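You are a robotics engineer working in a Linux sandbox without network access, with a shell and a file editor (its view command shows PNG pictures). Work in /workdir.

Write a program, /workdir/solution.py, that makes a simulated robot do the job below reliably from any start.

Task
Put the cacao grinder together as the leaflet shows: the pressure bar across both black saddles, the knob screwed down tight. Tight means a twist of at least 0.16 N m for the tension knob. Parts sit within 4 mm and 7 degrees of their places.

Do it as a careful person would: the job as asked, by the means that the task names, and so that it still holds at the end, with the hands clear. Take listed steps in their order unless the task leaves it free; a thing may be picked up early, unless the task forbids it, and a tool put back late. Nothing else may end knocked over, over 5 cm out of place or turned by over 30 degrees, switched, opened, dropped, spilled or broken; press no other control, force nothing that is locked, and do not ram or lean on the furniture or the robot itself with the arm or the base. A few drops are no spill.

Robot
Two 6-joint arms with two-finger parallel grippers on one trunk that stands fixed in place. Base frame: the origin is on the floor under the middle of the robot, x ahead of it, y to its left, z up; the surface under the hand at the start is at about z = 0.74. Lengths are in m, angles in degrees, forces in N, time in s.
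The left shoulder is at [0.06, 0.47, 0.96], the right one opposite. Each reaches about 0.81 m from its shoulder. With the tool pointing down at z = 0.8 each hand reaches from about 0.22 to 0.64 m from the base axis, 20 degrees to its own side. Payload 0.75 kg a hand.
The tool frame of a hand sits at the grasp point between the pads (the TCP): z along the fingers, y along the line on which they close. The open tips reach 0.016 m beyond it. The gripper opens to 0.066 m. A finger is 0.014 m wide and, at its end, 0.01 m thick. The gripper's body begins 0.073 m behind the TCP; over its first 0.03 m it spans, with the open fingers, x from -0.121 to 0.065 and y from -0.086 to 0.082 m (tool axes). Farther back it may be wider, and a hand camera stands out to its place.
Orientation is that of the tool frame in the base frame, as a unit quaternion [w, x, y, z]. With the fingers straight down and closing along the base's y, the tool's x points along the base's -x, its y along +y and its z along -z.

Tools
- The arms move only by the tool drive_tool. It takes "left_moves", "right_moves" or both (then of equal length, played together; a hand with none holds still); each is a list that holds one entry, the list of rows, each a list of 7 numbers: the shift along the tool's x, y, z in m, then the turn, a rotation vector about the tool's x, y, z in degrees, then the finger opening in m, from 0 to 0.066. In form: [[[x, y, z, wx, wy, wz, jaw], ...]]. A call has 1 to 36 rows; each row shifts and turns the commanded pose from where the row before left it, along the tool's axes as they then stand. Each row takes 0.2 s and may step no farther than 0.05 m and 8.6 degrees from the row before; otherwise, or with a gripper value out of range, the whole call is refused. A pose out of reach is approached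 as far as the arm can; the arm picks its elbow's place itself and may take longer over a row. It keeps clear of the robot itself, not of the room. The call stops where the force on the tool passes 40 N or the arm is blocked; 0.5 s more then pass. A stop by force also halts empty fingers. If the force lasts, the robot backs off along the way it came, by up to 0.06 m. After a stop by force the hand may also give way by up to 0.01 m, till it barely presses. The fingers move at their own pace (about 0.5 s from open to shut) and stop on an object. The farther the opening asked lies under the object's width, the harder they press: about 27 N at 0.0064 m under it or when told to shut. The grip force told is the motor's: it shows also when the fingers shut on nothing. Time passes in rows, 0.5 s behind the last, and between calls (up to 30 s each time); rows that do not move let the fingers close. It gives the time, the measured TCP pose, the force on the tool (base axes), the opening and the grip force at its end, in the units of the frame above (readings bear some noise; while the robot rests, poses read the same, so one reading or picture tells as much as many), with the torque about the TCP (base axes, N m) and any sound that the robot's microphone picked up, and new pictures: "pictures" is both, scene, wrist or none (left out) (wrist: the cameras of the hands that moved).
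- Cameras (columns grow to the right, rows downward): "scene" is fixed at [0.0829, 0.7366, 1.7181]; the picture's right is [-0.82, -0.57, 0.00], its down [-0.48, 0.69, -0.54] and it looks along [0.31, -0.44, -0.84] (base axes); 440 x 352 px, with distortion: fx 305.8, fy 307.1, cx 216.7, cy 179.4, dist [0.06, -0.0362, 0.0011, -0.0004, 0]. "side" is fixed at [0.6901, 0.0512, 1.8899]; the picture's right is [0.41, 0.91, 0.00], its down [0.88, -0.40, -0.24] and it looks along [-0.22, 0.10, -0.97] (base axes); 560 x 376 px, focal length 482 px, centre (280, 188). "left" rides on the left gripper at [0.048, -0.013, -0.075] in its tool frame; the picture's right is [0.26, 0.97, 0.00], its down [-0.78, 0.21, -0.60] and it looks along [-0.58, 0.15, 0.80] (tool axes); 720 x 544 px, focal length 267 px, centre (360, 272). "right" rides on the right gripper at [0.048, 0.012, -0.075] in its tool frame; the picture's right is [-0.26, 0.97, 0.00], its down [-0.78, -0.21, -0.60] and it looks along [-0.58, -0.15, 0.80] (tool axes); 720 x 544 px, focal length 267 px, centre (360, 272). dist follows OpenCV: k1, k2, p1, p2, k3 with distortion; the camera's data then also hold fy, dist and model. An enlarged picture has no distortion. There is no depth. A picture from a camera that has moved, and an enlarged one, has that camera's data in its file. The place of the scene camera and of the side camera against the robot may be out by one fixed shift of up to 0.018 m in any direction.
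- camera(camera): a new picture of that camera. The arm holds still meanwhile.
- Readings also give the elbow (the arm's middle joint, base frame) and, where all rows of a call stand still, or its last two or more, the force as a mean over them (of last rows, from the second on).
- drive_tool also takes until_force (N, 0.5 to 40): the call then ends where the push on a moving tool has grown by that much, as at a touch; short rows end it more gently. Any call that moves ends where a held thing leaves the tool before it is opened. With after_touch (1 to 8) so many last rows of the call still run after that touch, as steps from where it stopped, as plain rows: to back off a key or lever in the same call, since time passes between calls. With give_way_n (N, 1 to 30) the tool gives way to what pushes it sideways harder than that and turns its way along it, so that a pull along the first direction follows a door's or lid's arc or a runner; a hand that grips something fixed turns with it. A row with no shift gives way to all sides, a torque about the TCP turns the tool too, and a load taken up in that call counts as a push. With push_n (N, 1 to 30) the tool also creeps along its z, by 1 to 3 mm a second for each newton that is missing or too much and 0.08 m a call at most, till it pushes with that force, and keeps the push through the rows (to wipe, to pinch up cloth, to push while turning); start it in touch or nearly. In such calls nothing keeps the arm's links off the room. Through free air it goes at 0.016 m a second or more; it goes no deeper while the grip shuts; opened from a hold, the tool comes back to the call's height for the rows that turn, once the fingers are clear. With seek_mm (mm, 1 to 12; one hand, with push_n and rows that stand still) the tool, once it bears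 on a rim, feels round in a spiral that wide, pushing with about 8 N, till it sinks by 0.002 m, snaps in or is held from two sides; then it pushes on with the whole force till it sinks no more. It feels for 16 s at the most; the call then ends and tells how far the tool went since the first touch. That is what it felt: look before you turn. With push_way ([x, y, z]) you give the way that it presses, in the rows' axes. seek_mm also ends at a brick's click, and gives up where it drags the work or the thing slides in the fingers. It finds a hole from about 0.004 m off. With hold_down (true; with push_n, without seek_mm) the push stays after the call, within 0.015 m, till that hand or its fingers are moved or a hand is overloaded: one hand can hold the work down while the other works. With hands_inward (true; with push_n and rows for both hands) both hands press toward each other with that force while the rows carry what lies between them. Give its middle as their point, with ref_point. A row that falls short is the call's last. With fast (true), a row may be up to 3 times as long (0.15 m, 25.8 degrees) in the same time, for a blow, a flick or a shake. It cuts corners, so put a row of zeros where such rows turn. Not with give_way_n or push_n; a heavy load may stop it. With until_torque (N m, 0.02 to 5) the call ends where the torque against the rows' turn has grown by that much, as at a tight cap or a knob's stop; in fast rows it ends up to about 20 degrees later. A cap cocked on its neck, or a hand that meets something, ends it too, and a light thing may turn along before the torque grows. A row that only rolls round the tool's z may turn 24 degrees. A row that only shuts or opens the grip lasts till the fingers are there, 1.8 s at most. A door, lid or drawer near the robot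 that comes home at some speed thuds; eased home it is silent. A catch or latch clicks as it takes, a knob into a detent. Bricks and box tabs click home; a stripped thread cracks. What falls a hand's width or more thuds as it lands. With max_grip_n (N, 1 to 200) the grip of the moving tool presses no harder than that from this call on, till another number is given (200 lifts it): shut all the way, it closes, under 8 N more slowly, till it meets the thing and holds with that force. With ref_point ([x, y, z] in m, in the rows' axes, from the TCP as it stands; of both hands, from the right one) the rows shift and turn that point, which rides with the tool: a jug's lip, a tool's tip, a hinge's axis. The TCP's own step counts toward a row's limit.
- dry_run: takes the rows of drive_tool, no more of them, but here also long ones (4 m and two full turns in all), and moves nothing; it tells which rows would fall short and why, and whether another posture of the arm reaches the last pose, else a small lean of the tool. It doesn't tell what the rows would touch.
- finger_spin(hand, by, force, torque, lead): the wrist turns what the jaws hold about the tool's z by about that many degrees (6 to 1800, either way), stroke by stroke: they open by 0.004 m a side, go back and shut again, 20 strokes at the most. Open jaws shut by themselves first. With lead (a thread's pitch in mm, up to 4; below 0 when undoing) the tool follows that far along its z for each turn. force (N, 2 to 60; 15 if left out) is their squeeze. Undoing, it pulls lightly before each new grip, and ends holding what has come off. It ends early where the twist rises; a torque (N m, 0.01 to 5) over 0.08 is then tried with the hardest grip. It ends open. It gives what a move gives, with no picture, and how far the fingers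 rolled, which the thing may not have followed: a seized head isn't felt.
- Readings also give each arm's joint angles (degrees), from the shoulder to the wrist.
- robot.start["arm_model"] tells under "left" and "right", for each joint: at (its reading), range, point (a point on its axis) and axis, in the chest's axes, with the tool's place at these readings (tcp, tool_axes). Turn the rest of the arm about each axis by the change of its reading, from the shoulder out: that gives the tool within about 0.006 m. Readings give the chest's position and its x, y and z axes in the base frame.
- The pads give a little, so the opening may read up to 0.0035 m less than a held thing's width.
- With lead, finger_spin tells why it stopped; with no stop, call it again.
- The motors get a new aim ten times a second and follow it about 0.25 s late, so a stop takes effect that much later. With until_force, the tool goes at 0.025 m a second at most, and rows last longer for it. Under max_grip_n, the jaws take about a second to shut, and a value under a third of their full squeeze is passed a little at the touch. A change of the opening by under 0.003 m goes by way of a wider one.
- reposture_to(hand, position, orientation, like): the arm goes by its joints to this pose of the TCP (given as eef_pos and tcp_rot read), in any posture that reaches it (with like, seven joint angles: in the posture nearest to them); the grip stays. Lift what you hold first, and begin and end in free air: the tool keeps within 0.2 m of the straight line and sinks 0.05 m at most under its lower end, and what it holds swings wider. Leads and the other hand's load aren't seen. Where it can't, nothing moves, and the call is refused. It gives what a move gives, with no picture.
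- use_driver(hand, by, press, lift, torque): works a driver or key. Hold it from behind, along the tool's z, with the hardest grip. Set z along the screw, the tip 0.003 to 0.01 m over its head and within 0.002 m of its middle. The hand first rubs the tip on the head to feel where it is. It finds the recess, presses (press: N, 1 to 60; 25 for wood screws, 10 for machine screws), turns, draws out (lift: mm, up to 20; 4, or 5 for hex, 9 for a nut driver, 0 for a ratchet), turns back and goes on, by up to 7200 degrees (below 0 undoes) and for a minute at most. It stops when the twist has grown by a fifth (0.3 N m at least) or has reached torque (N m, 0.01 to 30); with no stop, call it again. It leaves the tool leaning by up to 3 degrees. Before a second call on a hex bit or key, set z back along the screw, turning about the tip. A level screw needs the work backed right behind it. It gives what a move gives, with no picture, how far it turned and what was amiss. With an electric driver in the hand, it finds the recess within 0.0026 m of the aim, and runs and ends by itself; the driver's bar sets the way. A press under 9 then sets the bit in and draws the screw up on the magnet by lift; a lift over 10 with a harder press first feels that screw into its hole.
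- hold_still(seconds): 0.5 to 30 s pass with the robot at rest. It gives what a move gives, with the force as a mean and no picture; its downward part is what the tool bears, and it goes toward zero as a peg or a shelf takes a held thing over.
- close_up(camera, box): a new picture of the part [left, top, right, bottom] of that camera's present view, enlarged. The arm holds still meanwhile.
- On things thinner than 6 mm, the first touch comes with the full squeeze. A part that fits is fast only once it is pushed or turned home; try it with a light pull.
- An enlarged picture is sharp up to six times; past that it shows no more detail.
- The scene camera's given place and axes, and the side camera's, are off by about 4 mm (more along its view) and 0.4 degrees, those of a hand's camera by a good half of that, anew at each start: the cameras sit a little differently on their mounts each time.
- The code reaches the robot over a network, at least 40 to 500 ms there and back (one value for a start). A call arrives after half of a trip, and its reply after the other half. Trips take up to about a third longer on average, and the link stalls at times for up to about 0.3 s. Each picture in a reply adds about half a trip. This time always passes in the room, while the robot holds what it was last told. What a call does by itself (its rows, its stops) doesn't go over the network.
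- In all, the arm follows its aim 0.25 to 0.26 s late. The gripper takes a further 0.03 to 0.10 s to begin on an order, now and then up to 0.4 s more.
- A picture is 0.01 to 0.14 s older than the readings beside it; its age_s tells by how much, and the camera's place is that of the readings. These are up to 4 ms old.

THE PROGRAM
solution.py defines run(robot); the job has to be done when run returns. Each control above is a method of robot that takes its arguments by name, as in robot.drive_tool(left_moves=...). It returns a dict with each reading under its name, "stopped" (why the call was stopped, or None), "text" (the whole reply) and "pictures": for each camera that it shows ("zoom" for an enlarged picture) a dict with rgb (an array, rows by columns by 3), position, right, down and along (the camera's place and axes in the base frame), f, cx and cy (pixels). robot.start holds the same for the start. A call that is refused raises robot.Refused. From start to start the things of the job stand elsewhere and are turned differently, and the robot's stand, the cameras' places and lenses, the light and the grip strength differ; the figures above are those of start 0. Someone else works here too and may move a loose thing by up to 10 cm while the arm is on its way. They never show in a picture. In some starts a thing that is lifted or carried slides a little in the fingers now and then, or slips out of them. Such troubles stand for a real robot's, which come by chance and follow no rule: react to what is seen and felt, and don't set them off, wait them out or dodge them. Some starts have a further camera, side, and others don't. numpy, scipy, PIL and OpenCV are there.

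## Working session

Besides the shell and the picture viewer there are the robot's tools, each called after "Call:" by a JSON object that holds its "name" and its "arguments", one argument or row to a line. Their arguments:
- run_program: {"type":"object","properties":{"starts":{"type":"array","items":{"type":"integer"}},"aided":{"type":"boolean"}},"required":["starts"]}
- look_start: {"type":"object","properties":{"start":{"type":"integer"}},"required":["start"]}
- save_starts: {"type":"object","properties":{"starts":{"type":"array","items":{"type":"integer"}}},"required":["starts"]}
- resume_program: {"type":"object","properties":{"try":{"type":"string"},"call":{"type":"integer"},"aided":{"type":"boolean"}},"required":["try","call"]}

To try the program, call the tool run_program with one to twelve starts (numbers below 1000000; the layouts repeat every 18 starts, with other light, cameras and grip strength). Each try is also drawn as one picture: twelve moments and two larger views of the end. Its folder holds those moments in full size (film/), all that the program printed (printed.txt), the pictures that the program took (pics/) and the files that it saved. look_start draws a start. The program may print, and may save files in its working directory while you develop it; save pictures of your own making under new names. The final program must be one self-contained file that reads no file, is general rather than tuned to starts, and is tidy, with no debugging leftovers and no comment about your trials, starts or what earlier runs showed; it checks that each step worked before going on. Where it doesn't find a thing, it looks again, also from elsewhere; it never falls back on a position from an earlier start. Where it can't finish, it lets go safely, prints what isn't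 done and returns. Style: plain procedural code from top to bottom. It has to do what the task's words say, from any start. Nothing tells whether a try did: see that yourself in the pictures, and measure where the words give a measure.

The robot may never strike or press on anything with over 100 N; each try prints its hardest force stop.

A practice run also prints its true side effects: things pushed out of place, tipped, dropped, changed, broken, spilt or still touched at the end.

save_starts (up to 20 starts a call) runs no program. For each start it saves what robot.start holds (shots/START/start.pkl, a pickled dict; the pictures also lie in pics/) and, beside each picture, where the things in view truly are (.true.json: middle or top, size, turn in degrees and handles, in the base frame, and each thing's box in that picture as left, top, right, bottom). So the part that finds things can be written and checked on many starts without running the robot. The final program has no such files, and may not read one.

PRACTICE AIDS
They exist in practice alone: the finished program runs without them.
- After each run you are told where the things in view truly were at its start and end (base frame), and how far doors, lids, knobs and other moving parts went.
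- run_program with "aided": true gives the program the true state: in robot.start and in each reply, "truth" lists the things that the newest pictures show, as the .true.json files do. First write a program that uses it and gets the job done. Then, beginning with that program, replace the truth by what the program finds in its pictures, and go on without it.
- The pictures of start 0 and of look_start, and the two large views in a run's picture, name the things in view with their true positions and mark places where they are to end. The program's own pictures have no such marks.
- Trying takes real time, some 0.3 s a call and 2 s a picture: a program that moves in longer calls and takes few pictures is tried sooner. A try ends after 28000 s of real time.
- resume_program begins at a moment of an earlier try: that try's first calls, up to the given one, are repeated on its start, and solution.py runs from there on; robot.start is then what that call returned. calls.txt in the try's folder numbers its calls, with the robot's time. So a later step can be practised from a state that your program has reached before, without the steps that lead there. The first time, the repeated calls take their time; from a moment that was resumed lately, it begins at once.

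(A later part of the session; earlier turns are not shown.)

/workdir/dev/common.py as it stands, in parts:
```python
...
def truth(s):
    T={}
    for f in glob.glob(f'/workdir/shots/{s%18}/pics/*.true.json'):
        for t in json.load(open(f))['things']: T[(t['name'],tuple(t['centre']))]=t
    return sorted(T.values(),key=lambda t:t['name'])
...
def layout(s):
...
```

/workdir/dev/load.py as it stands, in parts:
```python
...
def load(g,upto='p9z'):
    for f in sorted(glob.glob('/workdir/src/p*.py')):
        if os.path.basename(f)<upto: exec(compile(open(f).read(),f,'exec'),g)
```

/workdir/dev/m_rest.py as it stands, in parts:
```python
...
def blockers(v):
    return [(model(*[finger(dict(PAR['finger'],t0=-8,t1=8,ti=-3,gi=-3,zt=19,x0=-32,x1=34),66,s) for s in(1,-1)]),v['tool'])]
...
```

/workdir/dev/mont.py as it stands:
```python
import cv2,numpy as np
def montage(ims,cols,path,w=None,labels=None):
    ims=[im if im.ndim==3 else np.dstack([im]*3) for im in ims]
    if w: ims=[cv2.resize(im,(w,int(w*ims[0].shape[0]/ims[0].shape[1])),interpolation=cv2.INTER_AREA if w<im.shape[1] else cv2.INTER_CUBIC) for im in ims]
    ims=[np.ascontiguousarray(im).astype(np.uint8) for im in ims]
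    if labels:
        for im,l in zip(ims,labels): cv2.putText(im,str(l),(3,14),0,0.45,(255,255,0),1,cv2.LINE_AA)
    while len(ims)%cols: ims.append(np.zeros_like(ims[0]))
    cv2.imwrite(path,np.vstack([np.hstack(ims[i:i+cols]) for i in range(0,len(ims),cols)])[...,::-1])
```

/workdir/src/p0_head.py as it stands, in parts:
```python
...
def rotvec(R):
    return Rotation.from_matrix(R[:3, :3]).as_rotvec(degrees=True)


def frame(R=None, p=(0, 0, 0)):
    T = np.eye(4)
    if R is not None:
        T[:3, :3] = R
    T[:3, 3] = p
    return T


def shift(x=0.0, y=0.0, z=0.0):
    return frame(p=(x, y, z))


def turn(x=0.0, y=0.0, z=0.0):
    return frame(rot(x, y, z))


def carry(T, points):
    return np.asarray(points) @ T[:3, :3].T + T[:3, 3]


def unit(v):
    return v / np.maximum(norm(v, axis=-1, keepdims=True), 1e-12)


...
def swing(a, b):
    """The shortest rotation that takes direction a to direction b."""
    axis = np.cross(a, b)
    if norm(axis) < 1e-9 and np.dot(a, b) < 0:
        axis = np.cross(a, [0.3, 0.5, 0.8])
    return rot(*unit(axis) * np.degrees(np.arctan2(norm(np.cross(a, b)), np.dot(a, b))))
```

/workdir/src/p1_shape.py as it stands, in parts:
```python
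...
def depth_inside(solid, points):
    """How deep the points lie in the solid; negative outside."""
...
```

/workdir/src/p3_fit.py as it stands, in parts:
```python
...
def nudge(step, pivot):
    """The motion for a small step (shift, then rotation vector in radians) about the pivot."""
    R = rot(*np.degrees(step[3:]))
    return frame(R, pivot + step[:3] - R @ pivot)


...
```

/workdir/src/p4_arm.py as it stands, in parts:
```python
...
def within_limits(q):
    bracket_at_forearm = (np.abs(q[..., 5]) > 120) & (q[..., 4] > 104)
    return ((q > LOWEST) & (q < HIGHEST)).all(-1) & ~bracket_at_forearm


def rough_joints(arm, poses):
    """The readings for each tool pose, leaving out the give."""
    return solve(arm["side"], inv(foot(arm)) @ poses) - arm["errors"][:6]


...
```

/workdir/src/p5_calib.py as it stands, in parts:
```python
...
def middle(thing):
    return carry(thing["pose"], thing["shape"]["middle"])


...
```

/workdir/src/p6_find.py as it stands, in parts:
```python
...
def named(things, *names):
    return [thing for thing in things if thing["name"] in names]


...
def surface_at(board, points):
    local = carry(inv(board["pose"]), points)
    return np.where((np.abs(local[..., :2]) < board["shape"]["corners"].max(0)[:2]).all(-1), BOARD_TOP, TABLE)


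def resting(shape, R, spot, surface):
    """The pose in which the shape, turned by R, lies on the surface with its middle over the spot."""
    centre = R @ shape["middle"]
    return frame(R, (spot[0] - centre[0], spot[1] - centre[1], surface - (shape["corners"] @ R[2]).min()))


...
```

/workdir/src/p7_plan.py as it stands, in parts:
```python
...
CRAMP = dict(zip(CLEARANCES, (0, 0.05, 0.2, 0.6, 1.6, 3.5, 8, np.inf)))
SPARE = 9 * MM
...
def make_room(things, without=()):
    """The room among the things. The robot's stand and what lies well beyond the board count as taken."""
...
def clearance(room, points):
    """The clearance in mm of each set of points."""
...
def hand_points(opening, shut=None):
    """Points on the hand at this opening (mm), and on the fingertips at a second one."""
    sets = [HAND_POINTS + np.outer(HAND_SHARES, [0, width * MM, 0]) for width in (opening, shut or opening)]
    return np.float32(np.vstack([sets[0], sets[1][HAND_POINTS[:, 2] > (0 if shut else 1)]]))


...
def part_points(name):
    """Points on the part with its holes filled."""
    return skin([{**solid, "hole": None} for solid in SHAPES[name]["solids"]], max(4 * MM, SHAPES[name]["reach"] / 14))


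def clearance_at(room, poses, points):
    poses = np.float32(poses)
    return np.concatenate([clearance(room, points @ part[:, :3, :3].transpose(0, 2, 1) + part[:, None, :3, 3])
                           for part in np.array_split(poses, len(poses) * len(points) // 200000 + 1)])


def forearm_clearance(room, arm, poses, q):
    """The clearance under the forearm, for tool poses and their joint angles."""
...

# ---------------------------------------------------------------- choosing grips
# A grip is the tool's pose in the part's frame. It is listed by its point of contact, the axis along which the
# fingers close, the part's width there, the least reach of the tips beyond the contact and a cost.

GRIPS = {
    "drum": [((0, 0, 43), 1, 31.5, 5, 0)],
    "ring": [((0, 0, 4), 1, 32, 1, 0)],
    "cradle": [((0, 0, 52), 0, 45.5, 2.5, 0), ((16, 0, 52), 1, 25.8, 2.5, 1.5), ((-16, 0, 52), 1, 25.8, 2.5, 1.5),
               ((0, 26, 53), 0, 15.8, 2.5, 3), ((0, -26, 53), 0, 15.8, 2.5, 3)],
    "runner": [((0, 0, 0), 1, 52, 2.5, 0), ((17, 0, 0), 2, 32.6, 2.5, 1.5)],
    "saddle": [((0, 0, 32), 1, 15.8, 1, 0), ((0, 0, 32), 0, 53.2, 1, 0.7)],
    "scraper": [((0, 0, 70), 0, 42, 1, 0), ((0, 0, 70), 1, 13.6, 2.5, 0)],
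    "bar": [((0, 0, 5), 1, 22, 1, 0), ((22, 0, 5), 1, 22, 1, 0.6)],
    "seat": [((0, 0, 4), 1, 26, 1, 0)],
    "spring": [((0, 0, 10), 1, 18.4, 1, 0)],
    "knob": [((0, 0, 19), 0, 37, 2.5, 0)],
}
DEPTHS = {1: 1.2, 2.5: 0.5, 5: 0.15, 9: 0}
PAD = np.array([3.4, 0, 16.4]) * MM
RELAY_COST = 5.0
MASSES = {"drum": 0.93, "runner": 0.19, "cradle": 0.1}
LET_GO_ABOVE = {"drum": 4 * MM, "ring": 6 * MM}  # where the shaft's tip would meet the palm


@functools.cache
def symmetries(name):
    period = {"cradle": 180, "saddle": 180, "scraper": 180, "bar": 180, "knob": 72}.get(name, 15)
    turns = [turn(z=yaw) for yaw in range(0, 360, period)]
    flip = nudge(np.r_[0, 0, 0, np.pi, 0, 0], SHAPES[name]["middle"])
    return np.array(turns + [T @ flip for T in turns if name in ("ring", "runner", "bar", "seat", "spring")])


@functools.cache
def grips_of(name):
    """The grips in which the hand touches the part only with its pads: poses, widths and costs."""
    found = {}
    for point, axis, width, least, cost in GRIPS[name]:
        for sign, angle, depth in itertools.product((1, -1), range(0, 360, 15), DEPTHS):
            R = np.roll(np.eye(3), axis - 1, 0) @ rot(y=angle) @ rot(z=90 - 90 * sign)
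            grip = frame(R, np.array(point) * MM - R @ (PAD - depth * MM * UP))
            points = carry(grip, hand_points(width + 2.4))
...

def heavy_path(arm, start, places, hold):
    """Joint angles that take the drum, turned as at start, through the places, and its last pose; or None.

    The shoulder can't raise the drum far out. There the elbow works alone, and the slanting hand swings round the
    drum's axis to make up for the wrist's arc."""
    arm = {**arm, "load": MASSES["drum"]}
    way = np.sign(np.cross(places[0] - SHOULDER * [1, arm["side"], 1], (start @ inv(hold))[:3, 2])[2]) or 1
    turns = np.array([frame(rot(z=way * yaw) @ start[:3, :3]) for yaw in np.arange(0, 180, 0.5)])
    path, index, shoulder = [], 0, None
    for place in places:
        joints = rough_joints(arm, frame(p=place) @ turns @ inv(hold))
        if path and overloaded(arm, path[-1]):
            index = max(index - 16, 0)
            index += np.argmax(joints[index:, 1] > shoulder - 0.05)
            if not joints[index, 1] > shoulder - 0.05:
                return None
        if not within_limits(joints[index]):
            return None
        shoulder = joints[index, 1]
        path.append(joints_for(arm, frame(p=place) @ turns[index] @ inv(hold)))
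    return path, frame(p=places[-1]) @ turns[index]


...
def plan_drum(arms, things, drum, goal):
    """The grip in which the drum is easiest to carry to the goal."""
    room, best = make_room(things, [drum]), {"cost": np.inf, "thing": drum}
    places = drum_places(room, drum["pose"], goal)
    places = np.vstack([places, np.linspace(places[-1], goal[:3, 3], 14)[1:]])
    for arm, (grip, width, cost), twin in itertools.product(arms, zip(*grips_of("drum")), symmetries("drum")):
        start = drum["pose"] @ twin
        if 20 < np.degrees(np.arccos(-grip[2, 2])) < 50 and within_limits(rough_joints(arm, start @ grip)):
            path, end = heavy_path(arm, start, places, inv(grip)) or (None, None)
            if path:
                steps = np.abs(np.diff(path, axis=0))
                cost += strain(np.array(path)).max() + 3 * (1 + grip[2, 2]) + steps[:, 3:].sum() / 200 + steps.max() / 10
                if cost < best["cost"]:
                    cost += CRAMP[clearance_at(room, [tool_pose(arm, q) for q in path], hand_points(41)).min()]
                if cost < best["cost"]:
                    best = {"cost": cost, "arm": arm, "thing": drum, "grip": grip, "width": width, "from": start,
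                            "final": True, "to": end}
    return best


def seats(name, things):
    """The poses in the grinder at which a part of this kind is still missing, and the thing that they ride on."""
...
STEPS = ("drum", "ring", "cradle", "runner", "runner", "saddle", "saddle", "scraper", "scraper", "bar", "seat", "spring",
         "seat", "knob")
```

```bash
cd /workdir; cat dev/common.py dev/probe_knob.py dev/g1.py dev/g2.py dev/pre.py dev/survey_probe.py dev/show.sh
```

```text
import sys,glob,pickle,json,time,os
os.environ.setdefault('OPENBLAS_NUM_THREADS','1')
sys.path.insert(0,'/workdir/dev')
from mont import montage
def _load(g,upto='p9'):
    for f in sorted(glob.glob('/workdir/src/p*.py')):
        if os.path.basename(f)<upto: exec(compile(open(f).read(),f,'exec'),g)
_load(globals())
np.set_printoptions(precision=3,suppress=True,linewidth=200)
def draw(view,scene,blockers=(),im=None,col=(255,0,255),most=1500,r=1):
    im=view['rgb'].copy() if im is None else im
    P,t,o,ol=seen_edges(view,scene,list(blockers)+view.get('blockers',[]),most)
    for u,k in zip(project(view,P),ol): cv2.circle(im,(int(u[0]*16),int(u[1]*16)),int(r*12),col if k else (0,255,255),-1,cv2.LINE_AA,4)
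    return im
def survey(s):
    f=sorted(glob.glob(f'/workdir/runs/*_start{s}/survey.pkl'))[0]
    V,E,T=pickle.load(open(f,'rb'))
    arms={h:{'hand':h,'side':1 if h=='left' else -1,'errors':USUAL_ERRORS.copy(),'eye':E[h],'load':0.0} for h in E}
    views=[]
    for i,(h,q,o,p) in enumerate(V):
        sv=lambda p:solve(arms[h]['side'],make_view(p)['pose']@inv(E[h]))
        arms[h]['q']=q+sv(p)-sv(V[i-i%3][3]); arms[h]['opening']=o; views.append(hand_view(arms[h],p))
    for a in arms.values():
        own=[v for v in views[::3] if v['arm'] is a]; find_fingers(a,own)
        for v in views: place_view(v)
        balance_colours(a,own)
    return arms,views
sys.path.insert(0,'/workdir')
def truth(s):
    T={}
    for f in glob.glob(f'/workdir/shots/{s%18}/pics/*.true.json'):
        for t in json.load(open(f))['things']: T[(t['name'],tuple(t['centre']))]=t
    return sorted(T.values(),key=lambda t:t['name'])
def big_truth(s):
    T={t['name'].split()[-1]:t for t in truth(s)}
    return [{'name':n,'shape':SHAPES[n],'pose':frame(rot(z=T[n]['yaw']),(*T[n]['centre'][:2],0.754))} for n in('base','drum','cradle')]

def calibrated(s):
    arms,views=survey(s); E,P=pickle.load(open(f'/workdir/dev/cal/{s}.pkl','rb')); things=big_truth(s)+[make_thing('board',None)]
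    for h in arms: arms[h]['errors']=E[h]
    for t,T in zip(things,P): t['pose']=T
    for v in views: place_view(v)
    return arms,views,things

def small_truth(s,things):
    T0=big_truth(s); A=np.array([t['pose'][:2,3] for t in T0]); B=np.array([t['pose'][:2,3] for t in things[:3]])
    a,b=A-A.mean(0),B-B.mean(0); th=np.degrees(np.arctan2((a[:,0]*b[:,1]-a[:,1]*b[:,0]).sum(),(a*b).sum())); R=rot(z=th)
    M=frame(R,np.r_[B.mean(0),0]-R@np.r_[A.mean(0),0])
    return [(t['name'].split()[-1],carry(M,t['centre']),t) for t in truth(s) if t['name'].split()[-1] in('ring','seat','spring','knob','runner','saddle','scraper','bar','holder','rest')]

def layout(s):
    E,P=pickle.load(open(f'/workdir/dev/cal/{s}.pkl','rb'))
    arms=[{'hand':h,'side':1 if h=='left' else -1,'errors':E[h],'load':0.0} for h in('left','right')]
    things=[{'name':n,'pose':T,'shape':sh or SHAPES[n]} for n,T,sh in pickle.load(open(f'/workdir/dev/cal/things{s}.pkl','rb'))]
    TR=small_truth(s,things); b=named(things,'board')[0]
    things=[x for x in things if x['name'] not in('spring','runner') or min(norm(middle(x)-c) for n,c,t in TR if n==x['name'])<0.012]
    for n,c,t in TR:
        if min([norm(middle(x)-c) for x in named(things,n)],default=9)>0.015:
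            R=rot(z=t['yaw'])@(rot(y=90) if n=='runner' else np.eye(3)); things.append(make_thing(n,frame(R,c-R@SHAPES[n]['middle'])))
    for x in things:
        if x['name'] in GRIPS and x['name'] not in('drum','cradle'):
            sh=x['shape']; R=x['pose'][:3,:3]; N=ConvexHull(sh['corners']).equations[:,:3]@R.T; n=N[N[:,2].argmin()]
            if n[2]<-0.99: R=swing(n,-UP)@R
            low=carry(x['pose'],sh['corners']); sf=surface_at(b,low[low[:,2].argmin()])
            if abs(low[:,2].min()-sf)<0.005: x['pose']=resting(sh,R,middle(x),sf)
    return arms,things

def case(path):
    V,things,more=pickle.load(open(glob.glob('/workdir/runs/'+path+'*')[0],'rb'))
    for t in things: t.setdefault('shape',SHAPES.get(t['name']))
    views=[{**v,'rgb':cv2.imdecode(v['jpg'],1),'blurred':{},'blockers':[(fingers(round(v['opening']/MM),1.0),v['tool'])]} for v in V]
    return views,things,more
def d6(T,p=None):
    p=np.zeros(3) if p is None else p
    return f'{((carry(T,p)-p)*1000).round(1)} {rotvec(T).round(1)}'
def rectify(view,T,z,xs,ys,px=0.1):
    X,Y=np.meshgrid(np.arange(*xs,px),np.arange(*ys,px)); P=carry(T,np.dstack([X,Y,0*X+z])*MM); u=project(view,P).astype(np.float32)
    im=cv2.remap(view['rgb'],u[...,0],u[...,1],cv2.INTER_CUBIC)
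    for x in range(int(xs[0]),int(xs[1])): cv2.line(im,(int((x-xs[0])/px),0),(int((x-xs[0])/px),14 if x%5==0 else 6),(255,0,0) if x else (0,0,255),1)
    for y in range(int(ys[0]),int(ys[1])): cv2.line(im,(0,int((y-ys[0])/px)),(14 if y%5==0 else 6,int((y-ys[0])/px)),(255,0,0) if y else (0,0,255),1)
    return im
import sys; sys.path.insert(0,'/workdir/dev')
from load import load; load(globals()); exec(open('/workdir/dev/harness.py').read())
def about(knob,angle): return knob@turn(z=angle)@inv(knob)
def turning_range(arm,room,knob,tool):
    angles=np.arange(-360,361,6); poses=np.array([about(knob,a)@tool for a in angles]); q=rough_joints(arm,poses)
    good=(strain(q)<2.5)&(clearance_at(room,poses,hand_points(60))>=5); good[60]=True
    jump=np.r_[False,np.abs(np.diff(q,axis=0)).max(1)>15]
    lo=hi=60
    while lo>0 and good[lo-1] and not jump[lo]: lo-=1
    while hi<120 and good[hi+1] and not jump[hi+1]: hi+=1
    return angles[lo],angles[hi]
def stroke(arm,knob,tool,a,b,sink=0,pace=1,**o):
    n=int(abs(b-a)/7)+2
    return follow(arm,[joints_for(arm,shift(z=-sink*u)@about(knob,a+(b-a)*u)@tool) for u in np.linspace(0,1,n)],pace,free=False,**o)
def T_(n): return [(t['centre'],t['yaw'],{k:v for k,v in t.items() if k not in('name','centre','yaw','size','box')}) for t in LAST.get('truth',[]) if n in t['name']]
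def run(robot):
    robot=Proxy(robot); arms,things,more=restore(robot,'/workdir/runs/025_start13/cp/350.pkl')
    name='knob'; thing=named(things,name)[0]
    for attempt in range(4):
        goals,base=seats(name,things); p=plan_move(arms,things,thing,goals)
        log('PLAN',name,p['arm']['hand'],round(p['cost'],1),'final',p['final'],'tilt',tilt(p['from']@p['grip']),tilt(p['to']@p['grip']))
        r=pick_up(p,things); log('pick',r)
        if r: continue
        if p['final']: break
        log(put_down(p,things))
    arm=p['arm']; room=make_room(things,[thing]); target=p['to']
    lo,hi=turning_range(arm,room,target,target@inv(arm['hold'])); log('range',lo,hi); target=target@turn(z=hi); span=hi-lo
    travel(arm,things,shift(z=0.018)@target@inv(arm['hold'])); thing['pose']=tool_pose(arm)@arm['hold']
    views=[take_picture(arm,np.vstack([corners_of(thing),corners_of(thing)-0.03*UP]))]; check_hold(arm,views,things)
    on=inv(base['pose'])@target; check_carrier(base,views+[take_picture(arm)],things); target=base['pose']@on
    point=carry(arm['hold'],np.zeros(3)); arm['outward']=np.zeros(3)
    move_vertically(arm,above(arm,target,6*MM),0.15); settle(arm,above(arm,target,6*MM),point,0.5*MM,2*MM,5,8)
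    tool=above(arm,target,0)
    for h in(3,1,-1,-3):
        move_vertically(arm,shift(z=h*MM)@tool,0.1,free=False)
    log('T',T_('knob'))
    checkpoint(arms,things,step=13,hold=arm['hold'],target=target,span=span,tool=tool)
    span=span//72*72
    for k in range(14):
        z=tool_pose(arm)[2,3]-tool[2,3]; t=shift(z=z-(2 if k<2 else 0)*MM)@tool
        ok=stroke(arm,target,t,0,-span,1.25*MM*span/360,until_torque=0.25)
        log('stroke',k,ok,round((tool_pose(arm)[2,3]-tool[2,3])*1000,1),arm['reply']['left_torque'],arm['reply']['left_wrist_force'],round(arm['opening']*1000,1))
        set_jaw(arm,0.056); t=shift(z=tool_pose(arm)[2,3]-tool[2,3])@tool
        stroke(arm,target,t,-span if ok else rotvec(tool_pose(arm)@inv(tool))[2]%360-360,0,rest=2)
        thing['pose']=shift(z=t[2,3]-tool[2,3])@target; pose,share=refit(thing,[take_picture(arm,corners_of(thing))],things,spread(2,(3,3,20)),3*MM)
        log('T',T_('knob'),'seen',d6(inv(base['pose'])@pose))
        if not ok: break
        set_jaw(arm,0)
    move_vertically(arm,shift(z=0.04)@tool)
from common import *
def tilt(T): return round(np.degrees(np.arccos(min(1,-T[2,2]))))*(1 if T[2,0]>0 else -1)
for s in map(int,sys.argv[1:]):
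    arms,things=layout(s); t0=time.time(); L=[]
    for name in STEPS:
        for k in range(5):
            goals,_=seats(name,things)
            p=min((plan_move(arms,things,x,goals) for x in named(things,name) if not x.get('seated')),key=lambda p:p['cost'])
            x=p['thing']
            if not np.isfinite(p['cost']): L.append(f'{name} FAIL@{(middle(x)*1000).round()}'); x['pose']=goals[0]; break
            L.append(f"{name[:3] if k==0 else '>'} {p['arm']['hand'][0]}{p['cost']:.0f} {tilt(p['from']@p['grip'])}/{tilt(p['to']@p['grip'])}")
            x['pose']=p['to']
            if p['final']: break
        x['seated']=True
    print(s,round(time.time()-t0),' '.join(L),flush=True)
from common import *
def tilt(T): return round(np.degrees(np.arccos(min(1,-T[2,2]))))*(1 if T[2,0]>0 else -1)
for s in map(int,sys.argv[1:]):
    arms,things=layout(s); t0=time.time(); L=[]; b=named(things,'base')[0]['pose']; T0=[dict(t) for t in things]
    for name in STEPS:
        goals,_=seats(name,things); x=[x for x in named(things,name) if not x.get('seated')][0]; room=make_room(things,[x])
        c,_=hold_costs(arms,room,name,goals[:1],lift_to_clear(room,name,goals[0])+0.015)
        c=c+grips_of(name)[2]
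        p,_=hold_costs(arms,room,name,[x['pose']],0.04); p=p+grips_of(name)[2]
        if c.min()>5: L.append(f'{name} goal {c.min():.0f};')
        if p.min()>5:
            x0=T0[[t is x for t in things].index(True)]
            p0,_=hold_costs(arms,make_room(T0,[x0]),name,[x['pose']],0.04); p1,_=hold_costs(arms,make_room(named(T0,'board')),name,[x['pose']],0.04)
            L.append(f"{name} pick {p.min():.0f} first {(p0+grips_of(name)[2]).min():.0f} free {(p1+grips_of(name)[2]).min():.0f} @{(middle(x)*1000).round()};")
        x['pose']=goals[0]; x['seated']=True
    print(s,(b[:2,3]*1000).round(),round(rotvec(b)[2]),round(norm(b[:2,3]-SHOULDER[:2])*1000),' '.join(L),flush=True)
from common import *
for s in map(int,sys.argv[1:]):
    A,_,_=calibrated(s); _,things=layout(s)
    pickle.dump(({h:{k:a[k] for k in('errors','eye','grey','vivid')} for h,a in A.items()},[{k:v for k,v in t.items() if k!='shape' or t['name']=='leaflet'} for t in things]),open(f'cal/pre{s}.pkl','wb'))
import sys,pickle,os; sys.path.insert(0,'/workdir/dev')
from load import load; load(globals())
def down(p,yaw=0,pitch=0,spin=0): return frame(rot(z=yaw)@rot(y=-pitch)@DOWN@rot(z=spin),p)
SURVEY={'left':[((.33,.62,1.05),0,0,0),((.55,.62,1.04),0,5,0),((.55,.30,1.05),-20,10,-20),((.33,.28,1.06),0,-5,0),((.33,.0,1.05),-60,15,-60),((.40,.10,1.05),10,20,-20),((.5,.08,1.05),-40,28,-40),((.62,.14,1.05),-30,45,-150),((.45,.35,1.05),-70,25,80),((.68,.42,1.04),-5,35,160)],
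 'right':[((.33,-.3,1.05),0,0,0),((.33,-.02,1.05),55,12,55),((.4,-.05,1.05),10,25,20),((.52,-.08,1.05),40,28,40),((.55,-.32,1.04),15,5,15),((.64,-.2,1.05),25,40,150),((.42,-.1,1.05),80,25,-60)]}
def run(robot):
    A={h:make_arm(robot,h) for h in('left','right')}; V=[]; LOG=[]
    def log(a,tag): LOG.append((tag,a['hand'],a['aim'].copy(),a['goal'].copy(),a['q'].copy(),a['way'].copy(),gravity_torque(a,a['q']),a['reply']['t']))
    def park(a): follow(a,[solve(a['side'],down((.3,.47*a['side'],1.1)))]); log(a,'park')
    for a in A.values(): sync(a,solve(a['side'],down((.3,.47*a['side'],1.1))))
    for h in('left','right'):
        a=A[h]
        for p in SURVEY[h]:
            follow(a,[solve(a['side'],down(*p))],pictures='wrist'); log(a,'survey')
            V.append((h,a['q'].copy(),a['opening'],a['reply']['pictures'][h]))
            for box in([20,0,380,272],[340,0,700,272]): V.append((h,a['q'].copy(),a['opening'],robot.close_up(camera=h,box=box)['pictures']['zoom']))
        park(a)
    pickle.dump((V,{h:A[h]['eye'] for h in A},robot.start['truth']),open('survey.pkl','wb'))
    a=A['left']; rng=np.random.default_rng(int(a['q'][0]*1000)%1000)
    real=robot.drive_tool; n=[0]
    def counted(**k): n[0]+=1; return real(**k)
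    a['robot']=type('R',(),{'drive_tool':staticmethod(counted)})
    out=open('settle.txt','w')
    for k in range(10):
        q=np.array([25,0,(75,55,42,33,27)[k%5],0,0,0.])+rng.normal(size=6)*[5,0,1,10,0,30]; q[1]=(82-q[2])*0.62+5+rng.normal()*1.5; q[4]=180-q[1]-q[2]-rng.uniform(15,35)
        if k%2: follow(a,[q+[0,-2,-4,0,0,0]])
        follow(a,[q]); log(a,'far')
        for it in range(2): send(a,[],rest=3); log(a,'rest')
        T=shift(*rng.normal(size=2)*0.003,-0.02)@tool_pose(a,q); g=joints_for(a,T)
        if g is None: continue
        follow(a,[g],pace=0.2); log(a,'near'); pt=np.array([0,0,0.02]); e0=(carry(tool_pose(a),pt)-carry(T,pt))*1000; n[0]=0
        e=settle(a,T,pt); log(a,'settled'); P=tool_pose(a); c=n[0]
        way=np.array([0,1,0,0,0,0]); q1=a['q']+[0,0.6,0,0,0,0]; follow(a,[a['q']+[0,0.3,0,0,0,0],q1]); log(a,'dip')
        print(round(q[2]),e0.round(1),c,((carry(P,pt)-carry(T,pt))*1000).round(1),round(gap(P,T)[1],1),'dip',((carry(tool_pose(a),pt)-carry(tool_pose(a,q1),pt))*1000).round(1),round(P[2,3],3),file=out)
    pickle.dump(LOG,open('log.pkl','wb'))
#!/bin/bash
# usage: show.sh RUN [from-pattern] ; prints log without the descent rows
for d in $(ls -d /workdir/runs/$1*); do echo == $d; sed -n "/${2:-.}/,\$p" $d/log.txt | grep -v "${3:-   vert}" | cut -c1-170; done
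```

View /workdir/start0/pics/000_side.png

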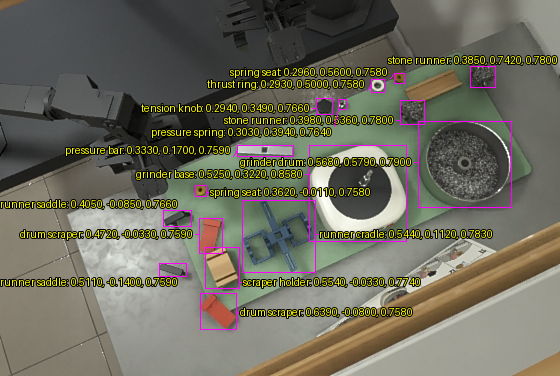

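```bash
cd /workdir; python3 - <<'E'
import json,glob
for s in range(18):
    T={}
    for f in glob.glob(f'/workdir/shots/{s}/pics/*.true.json'):
        for t in json.load(open(f))['things']: T[(t['name'],tuple(t['centre']))]=t
    L=[]
    for t in sorted(T.values(),key=lambda t:t['name']):
        n=t['name'].split()[-1]
        if n in('knob','scraper','base'):
            L.append(f"{n} {[round(c*1000) for c in t['centre']]} {[round(c*1000) for c in t['size']]} y{round(t['yaw'])}")
    print(s,' | '.join(L))
print([ (t['name'],{k:v for k,v in t.items() if k not in ('name','box')}) for t in T.values() if 'knob' in t['name'] or 'holder' in t['name'] or 'rest' in t['name']])
E
```

```text
0 scraper [639, -80, 758] [42, 14, 78] y-67 | scraper [472, -33, 759] [42, 14, 78] y-125 | base [525, 322, 858] [200, 201, 208] y86 | knob [294, 349, 766] [38, 36, 25] y-111
1 scraper [526, -268, 754] [42, 14, 78] y76 | scraper [668, -107, 779] [42, 14, 78] y-58 | base [517, 167, 858] [200, 201, 208] y-91 | knob [312, 225, 766] [38, 36, 25] y48
2 scraper [440, -189, 759] [42, 14, 78] y-129 | scraper [466, -107, 759] [42, 14, 78] y-36 | base [515, 215, 858] [200, 201, 208] y-90 | knob [395, 33, 766] [38, 36, 25] y-110
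3 scraper [579, -222, 759] [42, 14, 78] y-27 | scraper [617, 44, 779] [42, 14, 78] y57 | base [462, 160, 858] [200, 201, 208] y-90 | knob [359, -30, 766] [38, 36, 25] y63
4 scraper [364, 36, 759] [42, 14, 78] y46 | scraper [491, -135, 759] [42, 14, 78] y179 | base [510, 234, 858] [200, 201, 208] y-90 | knob [298, 188, 766] [38, 36, 25] y-77
5 scraper [588, -213, 758] [42, 14, 78] y-53 | scraper [608, -264, 745] [42, 14, 78] y160 | base [512, 210, 858] [200, 201, 208] y-90 | knob [388, 55, 766] [38, 36, 25] y-59
6 scraper [680, -115, 750] [42, 14, 78] y-23 | scraper [315, 35, 759] [42, 14, 78] y14 | base [511, 293, 858] [200, 201, 208] y-89 | knob [345, 139, 766] [38, 36, 25] y152
7 scraper [576, -177, 757] [42, 14, 78] y-140 | scraper [453, -120, 759] [42, 14, 78] y77 | base [634, 232, 858] [200, 201, 208] y3 | knob [368, -37, 766] [38, 36, 25] y128
8 scraper [384, -28, 759] [42, 14, 78] y102 | scraper [620, -62, 759] [42, 14, 78] y-163 | base [515, 321, 858] [200, 201, 208] y-92 | knob [327, 203, 766] [38, 36, 25] y-126
9 scraper [418, -103, 759] [42, 14, 78] y30 | scraper [624, -256, 754] [42, 14, 78] y134 | base [519, 179, 858] [200, 201, 208] y-90 | knob [430, -11, 766] [38, 36, 25] y-165
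10 scraper [396, -277, 759] [42, 14, 78] y134 | scraper [400, -89, 759] [42, 14, 78] y58 | base [512, 110, 858] [200, 201, 208] y-90 | knob [485, -236, 766] [38, 36, 25] y-94
11 scraper [591, -284, 759] [42, 14, 78] y-31 | scraper [333, -295, 759] [42, 14, 78] y-1 | base [469, 88, 858] [200, 201, 208] y-90 | knob [284, -14, 766] [38, 36, 25] y13
12 scraper [300, 47, 759] [42, 14, 78] y176 | scraper [566, -163, 745] [42, 14, 78] y-37 | base [511, 306, 858] [200, 201, 208] y-91 | knob [419, -67, 766] [38, 36, 25] y-27
13 scraper [519, -162, 757] [42, 14, 78] y-64 | scraper [569, -177, 779] [42, 14, 78] y150 | base [467, 265, 858] [200, 201, 208] y-90 | knob [604, 192, 766] [38, 36, 25] y-9
14 scraper [647, -146, 759] [42, 14, 78] y-81 | scraper [653, -59, 759] [42, 14, 78] y53 | base [561, 264, 858] [200, 201, 208] y-91 | knob [405, 131, 766] [38, 36, 25] y-91
15 scraper [617, -179, 759] [42, 14, 78] y-25 | scraper [410, -80, 759] [42, 14, 78] y-177 | base [512, 210, 858] [200, 201, 208] y-90 | knob [339, 53, 766] [38, 36, 25] y-78
16 scraper [413, -111, 759] [42, 14, 78] y-59 | scraper [714, 110, 779] [42, 14, 78] y101 | base [562, 260, 858] [200, 201, 208] y-90 | knob [354, 123, 766] [38, 36, 25] y169
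17 scraper [594, -263, 779] [42, 14, 78] y-177 | scraper [336, -208, 764] [42, 14, 78] y-34 | base [511, 160, 858] [200, 201, 208] y-90 | knob [465, -238, 766] [38, 36, 25] y-118
[('tension knob', {'centre': [0.465, -0.238, 0.766], 'size': [0.038, 0.036, 0.025], 'yaw': -118.0, 'tilt': 0, 'foot_top_z': [0.754, 0.779]}), ('scraper holder', {'centre': [0.557, -0.199, 0.774], 'size': [0.05, 0.077, 0.04], 'yaw': -90.0, 'tilt': 0, 'foot_top_z': [0.754, 0.794]})]
```

```bash
cd /workdir/dev; python3 - <<'E'
from common import *
for s in range(18):
    L=[]
    for t in truth(s):
        n=t['name'].split()[-1]
        if t.get('tilt',0)>3 and not(n=='runner' and t['tilt']>85) and not (n=='scraper' and 84<t['tilt']<87) or (n=='scraper' and t['tilt']<5):
            L.append(f"{n} {[round(c*1000) for c in t['centre']]} t{t['tilt']}")
    print(s,' | '.join(L))
E
(time python3 g2.py 0 1 2 3 4 5 6 7 8 > /tmp/a.txt) 2>/dev/null & python3 g2.py 9 10 11 12 13 14 15 16 17 > /tmp/b.txt; wait; cat /tmp/a.txt /tmp/b.txt
```

```text
0 scraper [639, -80, 758] t81 | saddle [405, -85, 766] t18
1 scraper [526, -268, 754] t90 | scraper [668, -107, 779] t0 | runner [341, 309, 780] t4 | runner [313, 427, 780] t8
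2 saddle [301, 27, 766] t18 | saddle [632, -209, 766] t18
3 scraper [617, 44, 779] t0 | seat [610, 184, 752] t50 | runner [392, 552, 780] t8 | runner [281, 324, 780] t13
4 
5 scraper [588, -213, 758] t97 | runner [373, 419, 780] t8
6 runner [385, 696, 780] t8 | runner [364, 479, 780] t8
7 scraper [576, -177, 757] t81
8 saddle [467, -168, 759] t180 | runner [415, 737, 780] t8
9 scraper [624, -256, 754] t73 | runner [348, 577, 780] t4 | runner [317, 414, 780] t4
10 saddle [460, -337, 748] t90
11 runner [341, 483, 780] t22 | runner [320, 197, 780] t4
12 
13 scraper [519, -162, 757] t94 | scraper [569, -177, 779] t0 | runner [393, 667, 780] t8
14 saddle [569, -181, 766] t18
15 
16 scraper [714, 110, 779] t0 | saddle [634, -178, 766] t18 | runner [420, 723, 765] t73
17 scraper [594, -263, 779] t0 | scraper [336, -208, 764] t94
0 [532. 317.] 86 496 
1 [524. 163.] -92 557 runner goal inf; scraper pick inf first inf free inf @[ 529. -273.  750.]; seat pick inf first inf free inf @[682. 154. 744.]; seat pick inf first inf free 4 @[660. 241. 758.];
2 [523. 214.] -90 529 seat pick inf first 1 free 1 @[390. 245. 758.];
3 [470. 152.] -91 519 ring pick inf first 1 free 0 @[334. 175. 758.]; seat pick inf first inf free inf @[617. 174. 752.];
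4 [512. 230.] -90 512 scraper pick inf first inf free 0 @[ 491. -140.  759.];
5 [525. 213.] -90 531 scraper pick inf first inf free inf @[ 602. -210.  754.]; seat pick inf first inf free inf @[655.  98. 758.];
6 [516. 294.] -89 489 scraper pick inf first inf free inf @[ 685. -115.  750.]; scraper pick inf first inf free 0 @[320.  34. 759.];
7 [632. 237.] 3 618 ring goal 9; ring pick inf first 4 free 2 @[688. 379. 758.]; runner goal inf; scraper pick inf first inf free 2 @[ 576. -174.  756.]; seat goal 8;
8 [518. 323.] -91 481 scraper pick inf first inf free inf @[625. -60. 759.];
9 [517. 179.] -90 542 scraper pick inf first inf free inf @[ 624. -257.  745.];
10 [518. 113.] -90 581 runner goal inf; seat pick inf first inf free inf @[680. 144. 744.];
11 [476.  90.] -90 563 runner goal inf; scraper pick inf first inf free 0 @[ 598. -283.  759.]; spring pick 5 first 4 free 0 @[608. 146. 764.];
12 [519. 305.] -91 488 
13 [469. 264.] -90 458 scraper pick inf first inf free inf @[ 518. -166.  753.]; knob pick inf first inf free 0 @[607. 190. 766.];
14 [567. 259.] -92 549 ring pick inf first inf free inf @[726. 294. 744.]; scraper pick inf first inf free inf @[654. -66. 759.]; scraper pick inf first inf free 1 @[ 648. -153.  758.];
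15 [510. 211.] -90 520 saddle pick inf first inf free 3 @[673. 154. 759.];
16 [568. 260.] -90 550 scraper pick inf first inf free inf @[719. 109. 779.]; bar pick inf first inf free inf @[424.   4. 754.];
17 [515. 161.] -90 550 runner goal inf; bar pick inf first inf free inf @[ 362. -110.  756.];
```

```bash
cd /workdir; cp -r src /tmp/src_ctx5
python3 - <<'E'
import re
p='/workdir/src/p7_plan.py'; s=open(p).read()
a=s.index('# ---------------------------------------------------------------- choosing grips'); b=s.index('def heavy_path')
new='''# ---------------------------------------------------------------- choosing grips
# A grip is the tool's pose in the part's frame. It is listed by its point of contact, the direction in which the
# fingers close, the part's width there, the least reach of the tips beyond the contact and a cost. Grips that cost
# MAKESHIFT or more only serve to fetch a part from an awkward place.

X, Y, Z = np.eye(3)
MAKESHIFT = 4
GRIPS = {
    "drum": [((0, 0, 43), Y, 31.5, 5, 0)],
    "ring": [((0, 0, 4), Y, 32, 1, 0)],
    "cradle": [((0, 0, 52), X, 45.5, 2.5, 0), ((16, 0, 52), Y, 25.8, 2.5, 1.5), ((0, 26, 53), X, 15.8, 2.5, 3)],
    "runner": [((0, 0, 0), Y, 52, 2.5, 0), ((0, 0, 8), Y, 52, 2.5, 2), ((17, 0, 0), Z, 32.6, 2.5, 1.5)],
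    "saddle": [((0, 0, 32), Y, 15.8, 1, 0), ((14, 0, 32), Y, 15.8, 1, 1), ((0, 0, 32), X, 53.2, 1, 0.7),
               ((0, 0, 12), X, 53.2, 1, 4), ((0, 0, 32.2), Z, 11.5, 1, 4)],
    "scraper": [((0, 0, 70), X, 42, 1, 0), ((0, 0, 70), Y, 13.6, 2.5, 0), ((0, 0, 52), X, 36.4, 1, 4), ((0, 0, 32), X, 36.4, 1, 4.5),
                ((0, 0, 70), rot(y=20) @ X, 44, 1, 4), ((0, 0, 70), rot(y=-20) @ X, 44, 1, 4),
                ((0, 0, 70), rot(z=17) @ X, 43.2, 1, 5), ((0, 0, 70), rot(z=-17) @ X, 43.2, 1, 5)],
    "bar": [((0, 0, 5), Y, 22, 1, 0), ((22, 0, 5), Y, 22, 1, 0.6), ((50, 0, 5), Y, 22, 1, 4), ((22, 0, 5), Z, 10, 2.5, 4)],
    "seat": [((0, 0, 4), Y, 26, 1, 0)],
    "spring": [((0, 0, 10), Y, 18.4, 1, 0)],
    "knob": [((0, 0, 19), X, 37, 2.5, 0)],
}
# Where on the pad the contact lies: how far from its middle, how far from its tip, and at what cost.
TOUCHES = ((0, 9, 0), (0, 5, 0.15), (0, 2.5, 0.5), (0, 1, 1.2), (3.3, 1, 1.8), (-3.3, 1, 1.8))
PAD = np.array([3.4, 0, 16.4]) * MM
RELAY_COST = 5.0
MASSES = {"drum": 0.93, "runner": 0.19, "cradle": 0.1}
LET_GO_ABOVE = {"drum": 4 * MM, "ring": 6 * MM}  # where the shaft's tip would meet the palm
# The tilts in which a part may be let go on the board, each with a cost and its period about the vertical.
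LAY_DOWN = {
    "runner": [((0, 90, 0), 0, 180)], "cradle": [((0, 0, 0), 0, 180)], "bar": [((0, 0, 0), 0, 180), ((35, 0, 0), 4, 360)],
    "ring": [((0, 0, 0), 0, 1), ((30, 0, 0), 4, 360)], "seat": [((0, 0, 0), 0, 1), ((35, 0, 0), 4, 360)],
    "spring": [((0, 0, 0), 0, 1), ((15, 0, 0), 4, 360)], "knob": [((0, 0, 0), 0, 72), ((180, 0, 0), 0, 72)],
    "saddle": [((0, 0, 0), 1, 180), ((98, 0, 0), 0, 360), ((180, 0, 0), 0, 180), ((70, 0, 0), 4, 360)],
    "scraper": [((85.6, 0, 0), 0, 360), ((0, 87.5, 0), 1, 360), ((72, 0, 0), 4, 360)],
}


@functools.cache
def symmetries(name):
    period = {"cradle": 180, "saddle": 180, "scraper": 180, "bar": 180, "knob": 72}.get(name, 15)
    turns = [turn(z=yaw) for yaw in range(0, 360, period)]
    flip = nudge(np.r_[0, 0, 0, np.pi, 0, 0], SHAPES[name]["middle"])
    return np.array(turns + [T @ flip for T in turns if name in ("ring", "runner", "bar", "seat", "spring")])


@functools.cache
def grips_of(name):
    """The grips in which the hand touches the part only with its pads; those of a family differ only in the touch."""
    found, shape = {}, SHAPES[name]
    for family, ((point, axis, width, least, cost), sign, angle) in enumerate(
            itertools.product(GRIPS[name], (1, -1), np.arange(0, 360, 15 if name == "drum" else 7.5))):
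        R = swing(Y, axis) @ rot(y=angle) @ rot(z=90 - 90 * sign)
        for aside, depth, extra in (touch for touch in TOUCHES if touch[1] >= least):
            grip = frame(R, np.array(point) * MM - R @ (PAD + np.array([aside, 0, -depth]) * MM))
            key = min(map(tuple, (np.round(symmetries(name) @ grip, 4) + 0.0).reshape(-1, 16).tolist()))
            if key not in found:
                points = carry(grip, hand_points(width + 2.4))
                points = points[norm(points - shape["middle"], axis=1) < shape["reach"] + MM]
                clear = all((depth_inside(solid, points) < -0.9 * MM).all() for solid in shape["solids"])
                found[key] = clear and (grip, width * MM, cost + extra, family, cost >= MAKESHIFT)
    return dict(zip(("pose", "width", "cost", "family", "makeshift"), map(np.array, zip(*filter(None, found.values())))))


def strain(q):
    """A cost for joint angles near their limits; infinite beyond them."""
    margin = np.minimum(q - LOWEST, HIGHEST - q)
    return np.where(within_limits(q), (np.maximum(1 - np.nan_to_num(margin) / 12, 0) ** 2).sum(-1) * 3, np.inf)


def hold_costs(arms, room, name, grips, poses, lift):
    """For each pose of the part, each arm and each grip: the cost of holding it there and this much higher.

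    Also gives which of the part's symmetries has that cost."""
    turned, widths = symmetries(name)[:, None] @ grips["pose"], grips["width"]
    best, which = np.full((len(poses), len(arms), len(widths)), np.inf), np.zeros((len(poses), len(arms), len(widths)), int)
    for index, pose in enumerate(poses):
        downward = pose[2, :3] @ turned[..., :3, :3]
        twins, kinds = np.nonzero((downward[..., 2] < -0.3) & (np.abs(downward[..., 1]) < 0.55))
        tools = pose @ turned[twins, kinds]
        joints = [rough_joints(arm, tools) for arm in arms]
        costs = np.array([np.maximum(strain(q), strain(rough_joints(arm, shift(z=lift) @ tools))) for arm, q in zip(arms, joints)])
        costs += 1.5 * (1 + tools[:, 2, 2]) + 8 * tools[:, 2, 1] ** 2
        for width in set(widths):
            own = np.flatnonzero((widths[kinds] == width) & np.isfinite(costs.min(0)))
            if len(own):
                points = hand_points(round((width + SPARE) / MM), round(width / MM))
                costs[:, own] += [CRAMP[free] for free in clearance_at(room, tools[own], points)]
        for k, (arm, q, cost) in enumerate(zip(arms, joints, costs)):
            own = np.flatnonzero(np.isfinite(cost))
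            cost[own] += np.where(forearm_clearance(room, arm, tools[own], q[own]) < 20, np.inf, 0)
            order = own[np.argsort(-cost[own])]
            best[index, k, kinds[order]], which[index, k, kinds[order]] = cost[order], twins[order]
    return best, which


def pick_costs(arms, things, thing):
    """For each arm and each grip: the cost of taking the thing where it lies, and the symmetry for it."""
    name, room = thing["name"], make_room(things, [thing])
    costs, twins = hold_costs(arms, room, name, grips_of(name), [thing["pose"]], lift_to_clear(room, name, thing["pose"]) + 0.02)
    return costs[0] + grips_of(name)["cost"], twins[0]


def lift_to_clear(room, name, pose):
    """How far the part must be raised from this pose to be above all that stands around it."""
    lifts = np.arange(0, 0.25, 2 * MM)
    return lifts[np.argmax(clearance_at(room, [shift(z=lift) @ pose for lift in lifts], part_points(name)) >= 3)]


def free_places(arms, room, board, name):
    """Poses, spread over the board, in which the part would stand clear of everything, and their costs."""
    shape, places, costs = SHAPES[name], [], []
    spots = np.stack(np.mgrid[-0.41:0.42:0.015, -0.17:0.18:0.015], -1).reshape(-1, 2)
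    spots = carry(board["pose"], np.column_stack([spots, 0 * spots[:, 0]]))
    around = np.float32([(r * np.cos(a), r * np.sin(a), 0.01) for r in (0.03, 0.05, 0.08) for a in np.arange(12) * np.pi / 6])
    roomy = np.mean([clearance(room, spots[:, None] + step) for step in around[:, None]], axis=0)
    far = np.max([norm(spots - SHOULDER * [1, arm["side"], 1], axis=1) for arm in arms], axis=0)
    roomy -= 40 * np.maximum(far - 0.65, 0).clip(0, 0.1)
    for tilt, cost, period in LAY_DOWN[name]:
        for yaw in range(0, period, 15 if name == "cradle" else 30):
            poses = np.repeat([resting(shape, rot(z=yaw) @ rot(*tilt), (0, 0), BOARD_TOP)], len(spots), 0)
            outline = carry(poses[0], shape["corners"])
            outline = spots[:, None] + outline + 12 * MM * unit(outline * [1, 1, 0])
            poses[:, :2, 3] += spots[:, :2]
            free = clearance_at(room, shift(z=1.5 * MM) @ poses, part_points(name)[::3])
            good = (free >= 8) & ((surface_at(board, outline) == BOARD_TOP).mean(1) > (0.6 if name == "cradle" else 0.99))
            chosen = []
            for i in np.argsort(-free - roomy, kind="stable"):
                if good[i] and (not chosen or norm(spots[chosen] - spots[i], axis=1).min() > (0.025 if name == "cradle" else 0.05)):
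                    chosen.append(i)
            places += list(poses[chosen[:14]])
            costs += [cost] * len(chosen[:14])
    return places, np.array(costs)


def best_of_families(grips, costs, count=24):
    """The cheapest grips, one of a family."""
    order = np.argsort(costs)[:np.isfinite(costs).sum()]
    return order[np.sort(np.unique(grips["family"][order], return_index=True)[1])][:count]


def plan_move(arms, things, thing, goals, later=None):
    """The best way to begin bringing the thing to one of the goals, directly or by way of the board.

    Given the things as they will stand later, it is only put within easy reach for then."""
    goals = [shift(z=LET_GO_ABOVE.get(thing["name"], 0)) @ goal for goal in goals]
    if thing["name"] == "drum":
        return plan_drum(arms, things, thing, goals[0])
    name, grips, room = thing["name"], grips_of(thing["name"]), make_room(later or things, [thing])
    pick, pick_twins = pick_costs(arms, things, thing)
    costs, twins = hold_costs(arms, room, name, grips, goals, lift_to_clear(room, name, goals[0]) + 0.012)
    costs[..., grips["makeshift"]] = np.inf
    targets, onward = list(goals), np.zeros(len(goals))
    if (later or (pick + costs).min() > RELAY_COST + 2) and np.isfinite(pick.min()) and np.isfinite(costs.min()):
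        used = np.unique(np.concatenate([best_of_families(grips, each) for each in (*pick, *(costs.min(0) + grips["cost"]))]))
        grips, room = {key: column[used] for key, column in grips.items()}, make_room(things + (later or []), [thing])
        places, lay = free_places(arms, room, named(things, "board")[0], name)
        more, more_twins = hold_costs(arms, room, name, grips, places, 0.03)
        pick, pick_twins, targets = pick[:, used], pick_twins[:, used], targets + places
        costs, twins = np.vstack([costs[..., used], more]), np.vstack([twins[..., used], more_twins])
        onward = np.r_[onward, np.full(len(places), np.inf)]
        for _ in range(3):
            again = (more + (costs + onward[:, None, None]).min(0) + grips["cost"]).min((1, 2), initial=np.inf)
            onward[len(goals):] = RELAY_COST + lay + np.where(lay < MAKESHIFT, again, again.min(initial=np.inf) + RELAY_COST)
        onward[:len(goals)] = np.inf if later else 0
    total = pick + costs + onward[:, None, None]
    target, k, kind = np.unravel_index(total.argmin(), total.shape)
    return {"cost": total.min(), "arm": arms[k], "thing": thing, "grip": grips["pose"][kind], "width": grips["width"][kind],
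            "from": thing["pose"] @ symmetries(name)[pick_twins[k, kind]], "final": target < len(goals),
            "to": targets[target] @ symmetries(name)[twins[target, k, kind]]}


'''
s=s[:a]+new+s[b:]
s=s.replace('''    for arm, (grip, width, cost), twin in itertools.product(arms, zip(*grips_of("drum")), symmetries("drum")):''','''    grips = zip(*(grips_of("drum")[key] for key in ("pose", "width", "cost")))
    for arm, (grip, width, cost), twin in itertools.product(arms, grips, symmetries("drum")):''')
open(p,'w').write(s)
E
cat > dev/g2.py <<'E'
from common import *
for s in map(int,sys.argv[1:]):
    arms,things=layout(s); t0=time.time(); L=[]; b=named(things,'base')[0]['pose']; T0=[dict(t) for t in things]
    for name in STEPS:
        goals,_=seats(name,things); x=[x for x in named(things,name) if not x.get('seated')][0]; room=make_room(things,[x]); G=grips_of(name)
        c,_=hold_costs(arms,room,name,G,goals[:1],lift_to_clear(room,name,goals[0])+0.012)
        c=c+G['cost']+np.where(G['makeshift'],np.inf,0)
        p,_=pick_costs(arms,things,x)
        if c.min()>5: L.append(f'{name} goal {c.min():.0f};')
        if p.min()>5:
            x0=T0[[t is x for t in things].index(True)]
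            p0,_=pick_costs(arms,T0,x0); p1,_=pick_costs(arms,named(T0,'board'),x0)
            L.append(f"{name} pick {p.min():.0f} first {p0.min():.0f} free {p1.min():.0f} @{(middle(x)*1000).round()};")
        x['pose']=goals[0]; x['seated']=True
    print(s,round(time.time()-t0),'s',(b[:2,3]*1000).round(),round(rotvec(b)[2]),round(norm(b[:2,3]-SHOULDER[:2])*1000),' '.join(L),flush=True)
E
cd dev; python3 - <<'E'
from common import *
for n in GRIPS:
    t=time.time(); G=grips_of(n); print(n,len(G['cost']),round(time.time()-t,1),end='; ')
E
echo; python3 g2.py 0 1 2 3 4 5 6 7 8 > /tmp/a.txt & python3 g2.py 9 10 11 12 13 14 15 16 17 > /tmp/b.txt; wait; cat /tmp/a.txt /tmp/b.txt
```

```text
drum 11 0.0; ring 144 0.1; cradle 240 0.4; runner 319 0.1; saddle 1582 0.3; scraper 1255 0.4; bar 734 0.2; seat 144 0.1; spring 144 0.1; knob 288 0.1; 
0 4 s [532. 317.] 86 496 
1 3 s [524. 163.] -92 557 scraper pick inf first inf free inf @[ 529. -273.  750.]; seat pick inf first inf free inf @[682. 154. 744.]; seat pick 8 first 5 free 2 @[660. 241. 758.];
2 2 s [523. 214.] -90 529 
3 3 s [470. 152.] -91 519 seat pick inf first 5 free 4 @[617. 174. 752.];
4 3 s [512. 230.] -90 512 scraper pick 14 first 14 free 0 @[ 491. -140.  759.];
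5 3 s [525. 213.] -90 531 scraper pick 8 first 8 free 8 @[ 602. -210.  754.]; seat pick inf first inf free 3 @[655.  98. 758.];
6 3 s [516. 294.] -89 489 scraper pick inf first inf free inf @[ 685. -115.  750.]; scraper pick 5 first 5 free 0 @[320.  34. 759.];
7 3 s [632. 237.] 3 618 runner goal inf; scraper pick 7 first 7 free 2 @[ 576. -174.  756.];
8 3 s [518. 323.] -91 481 scraper pick inf first inf free inf @[625. -60. 759.];
9 5 s [517. 179.] -90 542 scraper pick inf first inf free inf @[ 624. -257.  745.];
10 2 s [518. 113.] -90 581 runner goal 11; seat pick inf first inf free 6 @[680. 144. 744.];
11 3 s [476.  90.] -90 563 runner goal 10; scraper pick 7 first 7 free 0 @[ 598. -283.  759.];
12 3 s [519. 305.] -91 488 
13 3 s [469. 264.] -90 458 scraper pick inf first inf free inf @[ 518. -166.  753.]; knob pick inf first inf free 0 @[607. 190. 766.];
14 3 s [567. 259.] -92 549 ring pick inf first inf free 4 @[726. 294. 744.]; scraper pick inf first inf free inf @[654. -66. 759.]; scraper pick inf first inf free 1 @[ 648. -153.  758.];
15 3 s [510. 211.] -90 520 saddle pick inf first inf free 3 @[673. 154. 759.];
16 3 s [568. 260.] -90 550 scraper pick inf first inf free inf @[719. 109. 779.]; bar pick inf first inf free inf @[424.   4. 754.];
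17 3 s [515. 161.] -90 550 bar pick inf first inf free inf @[ 362. -110.  756.];
```

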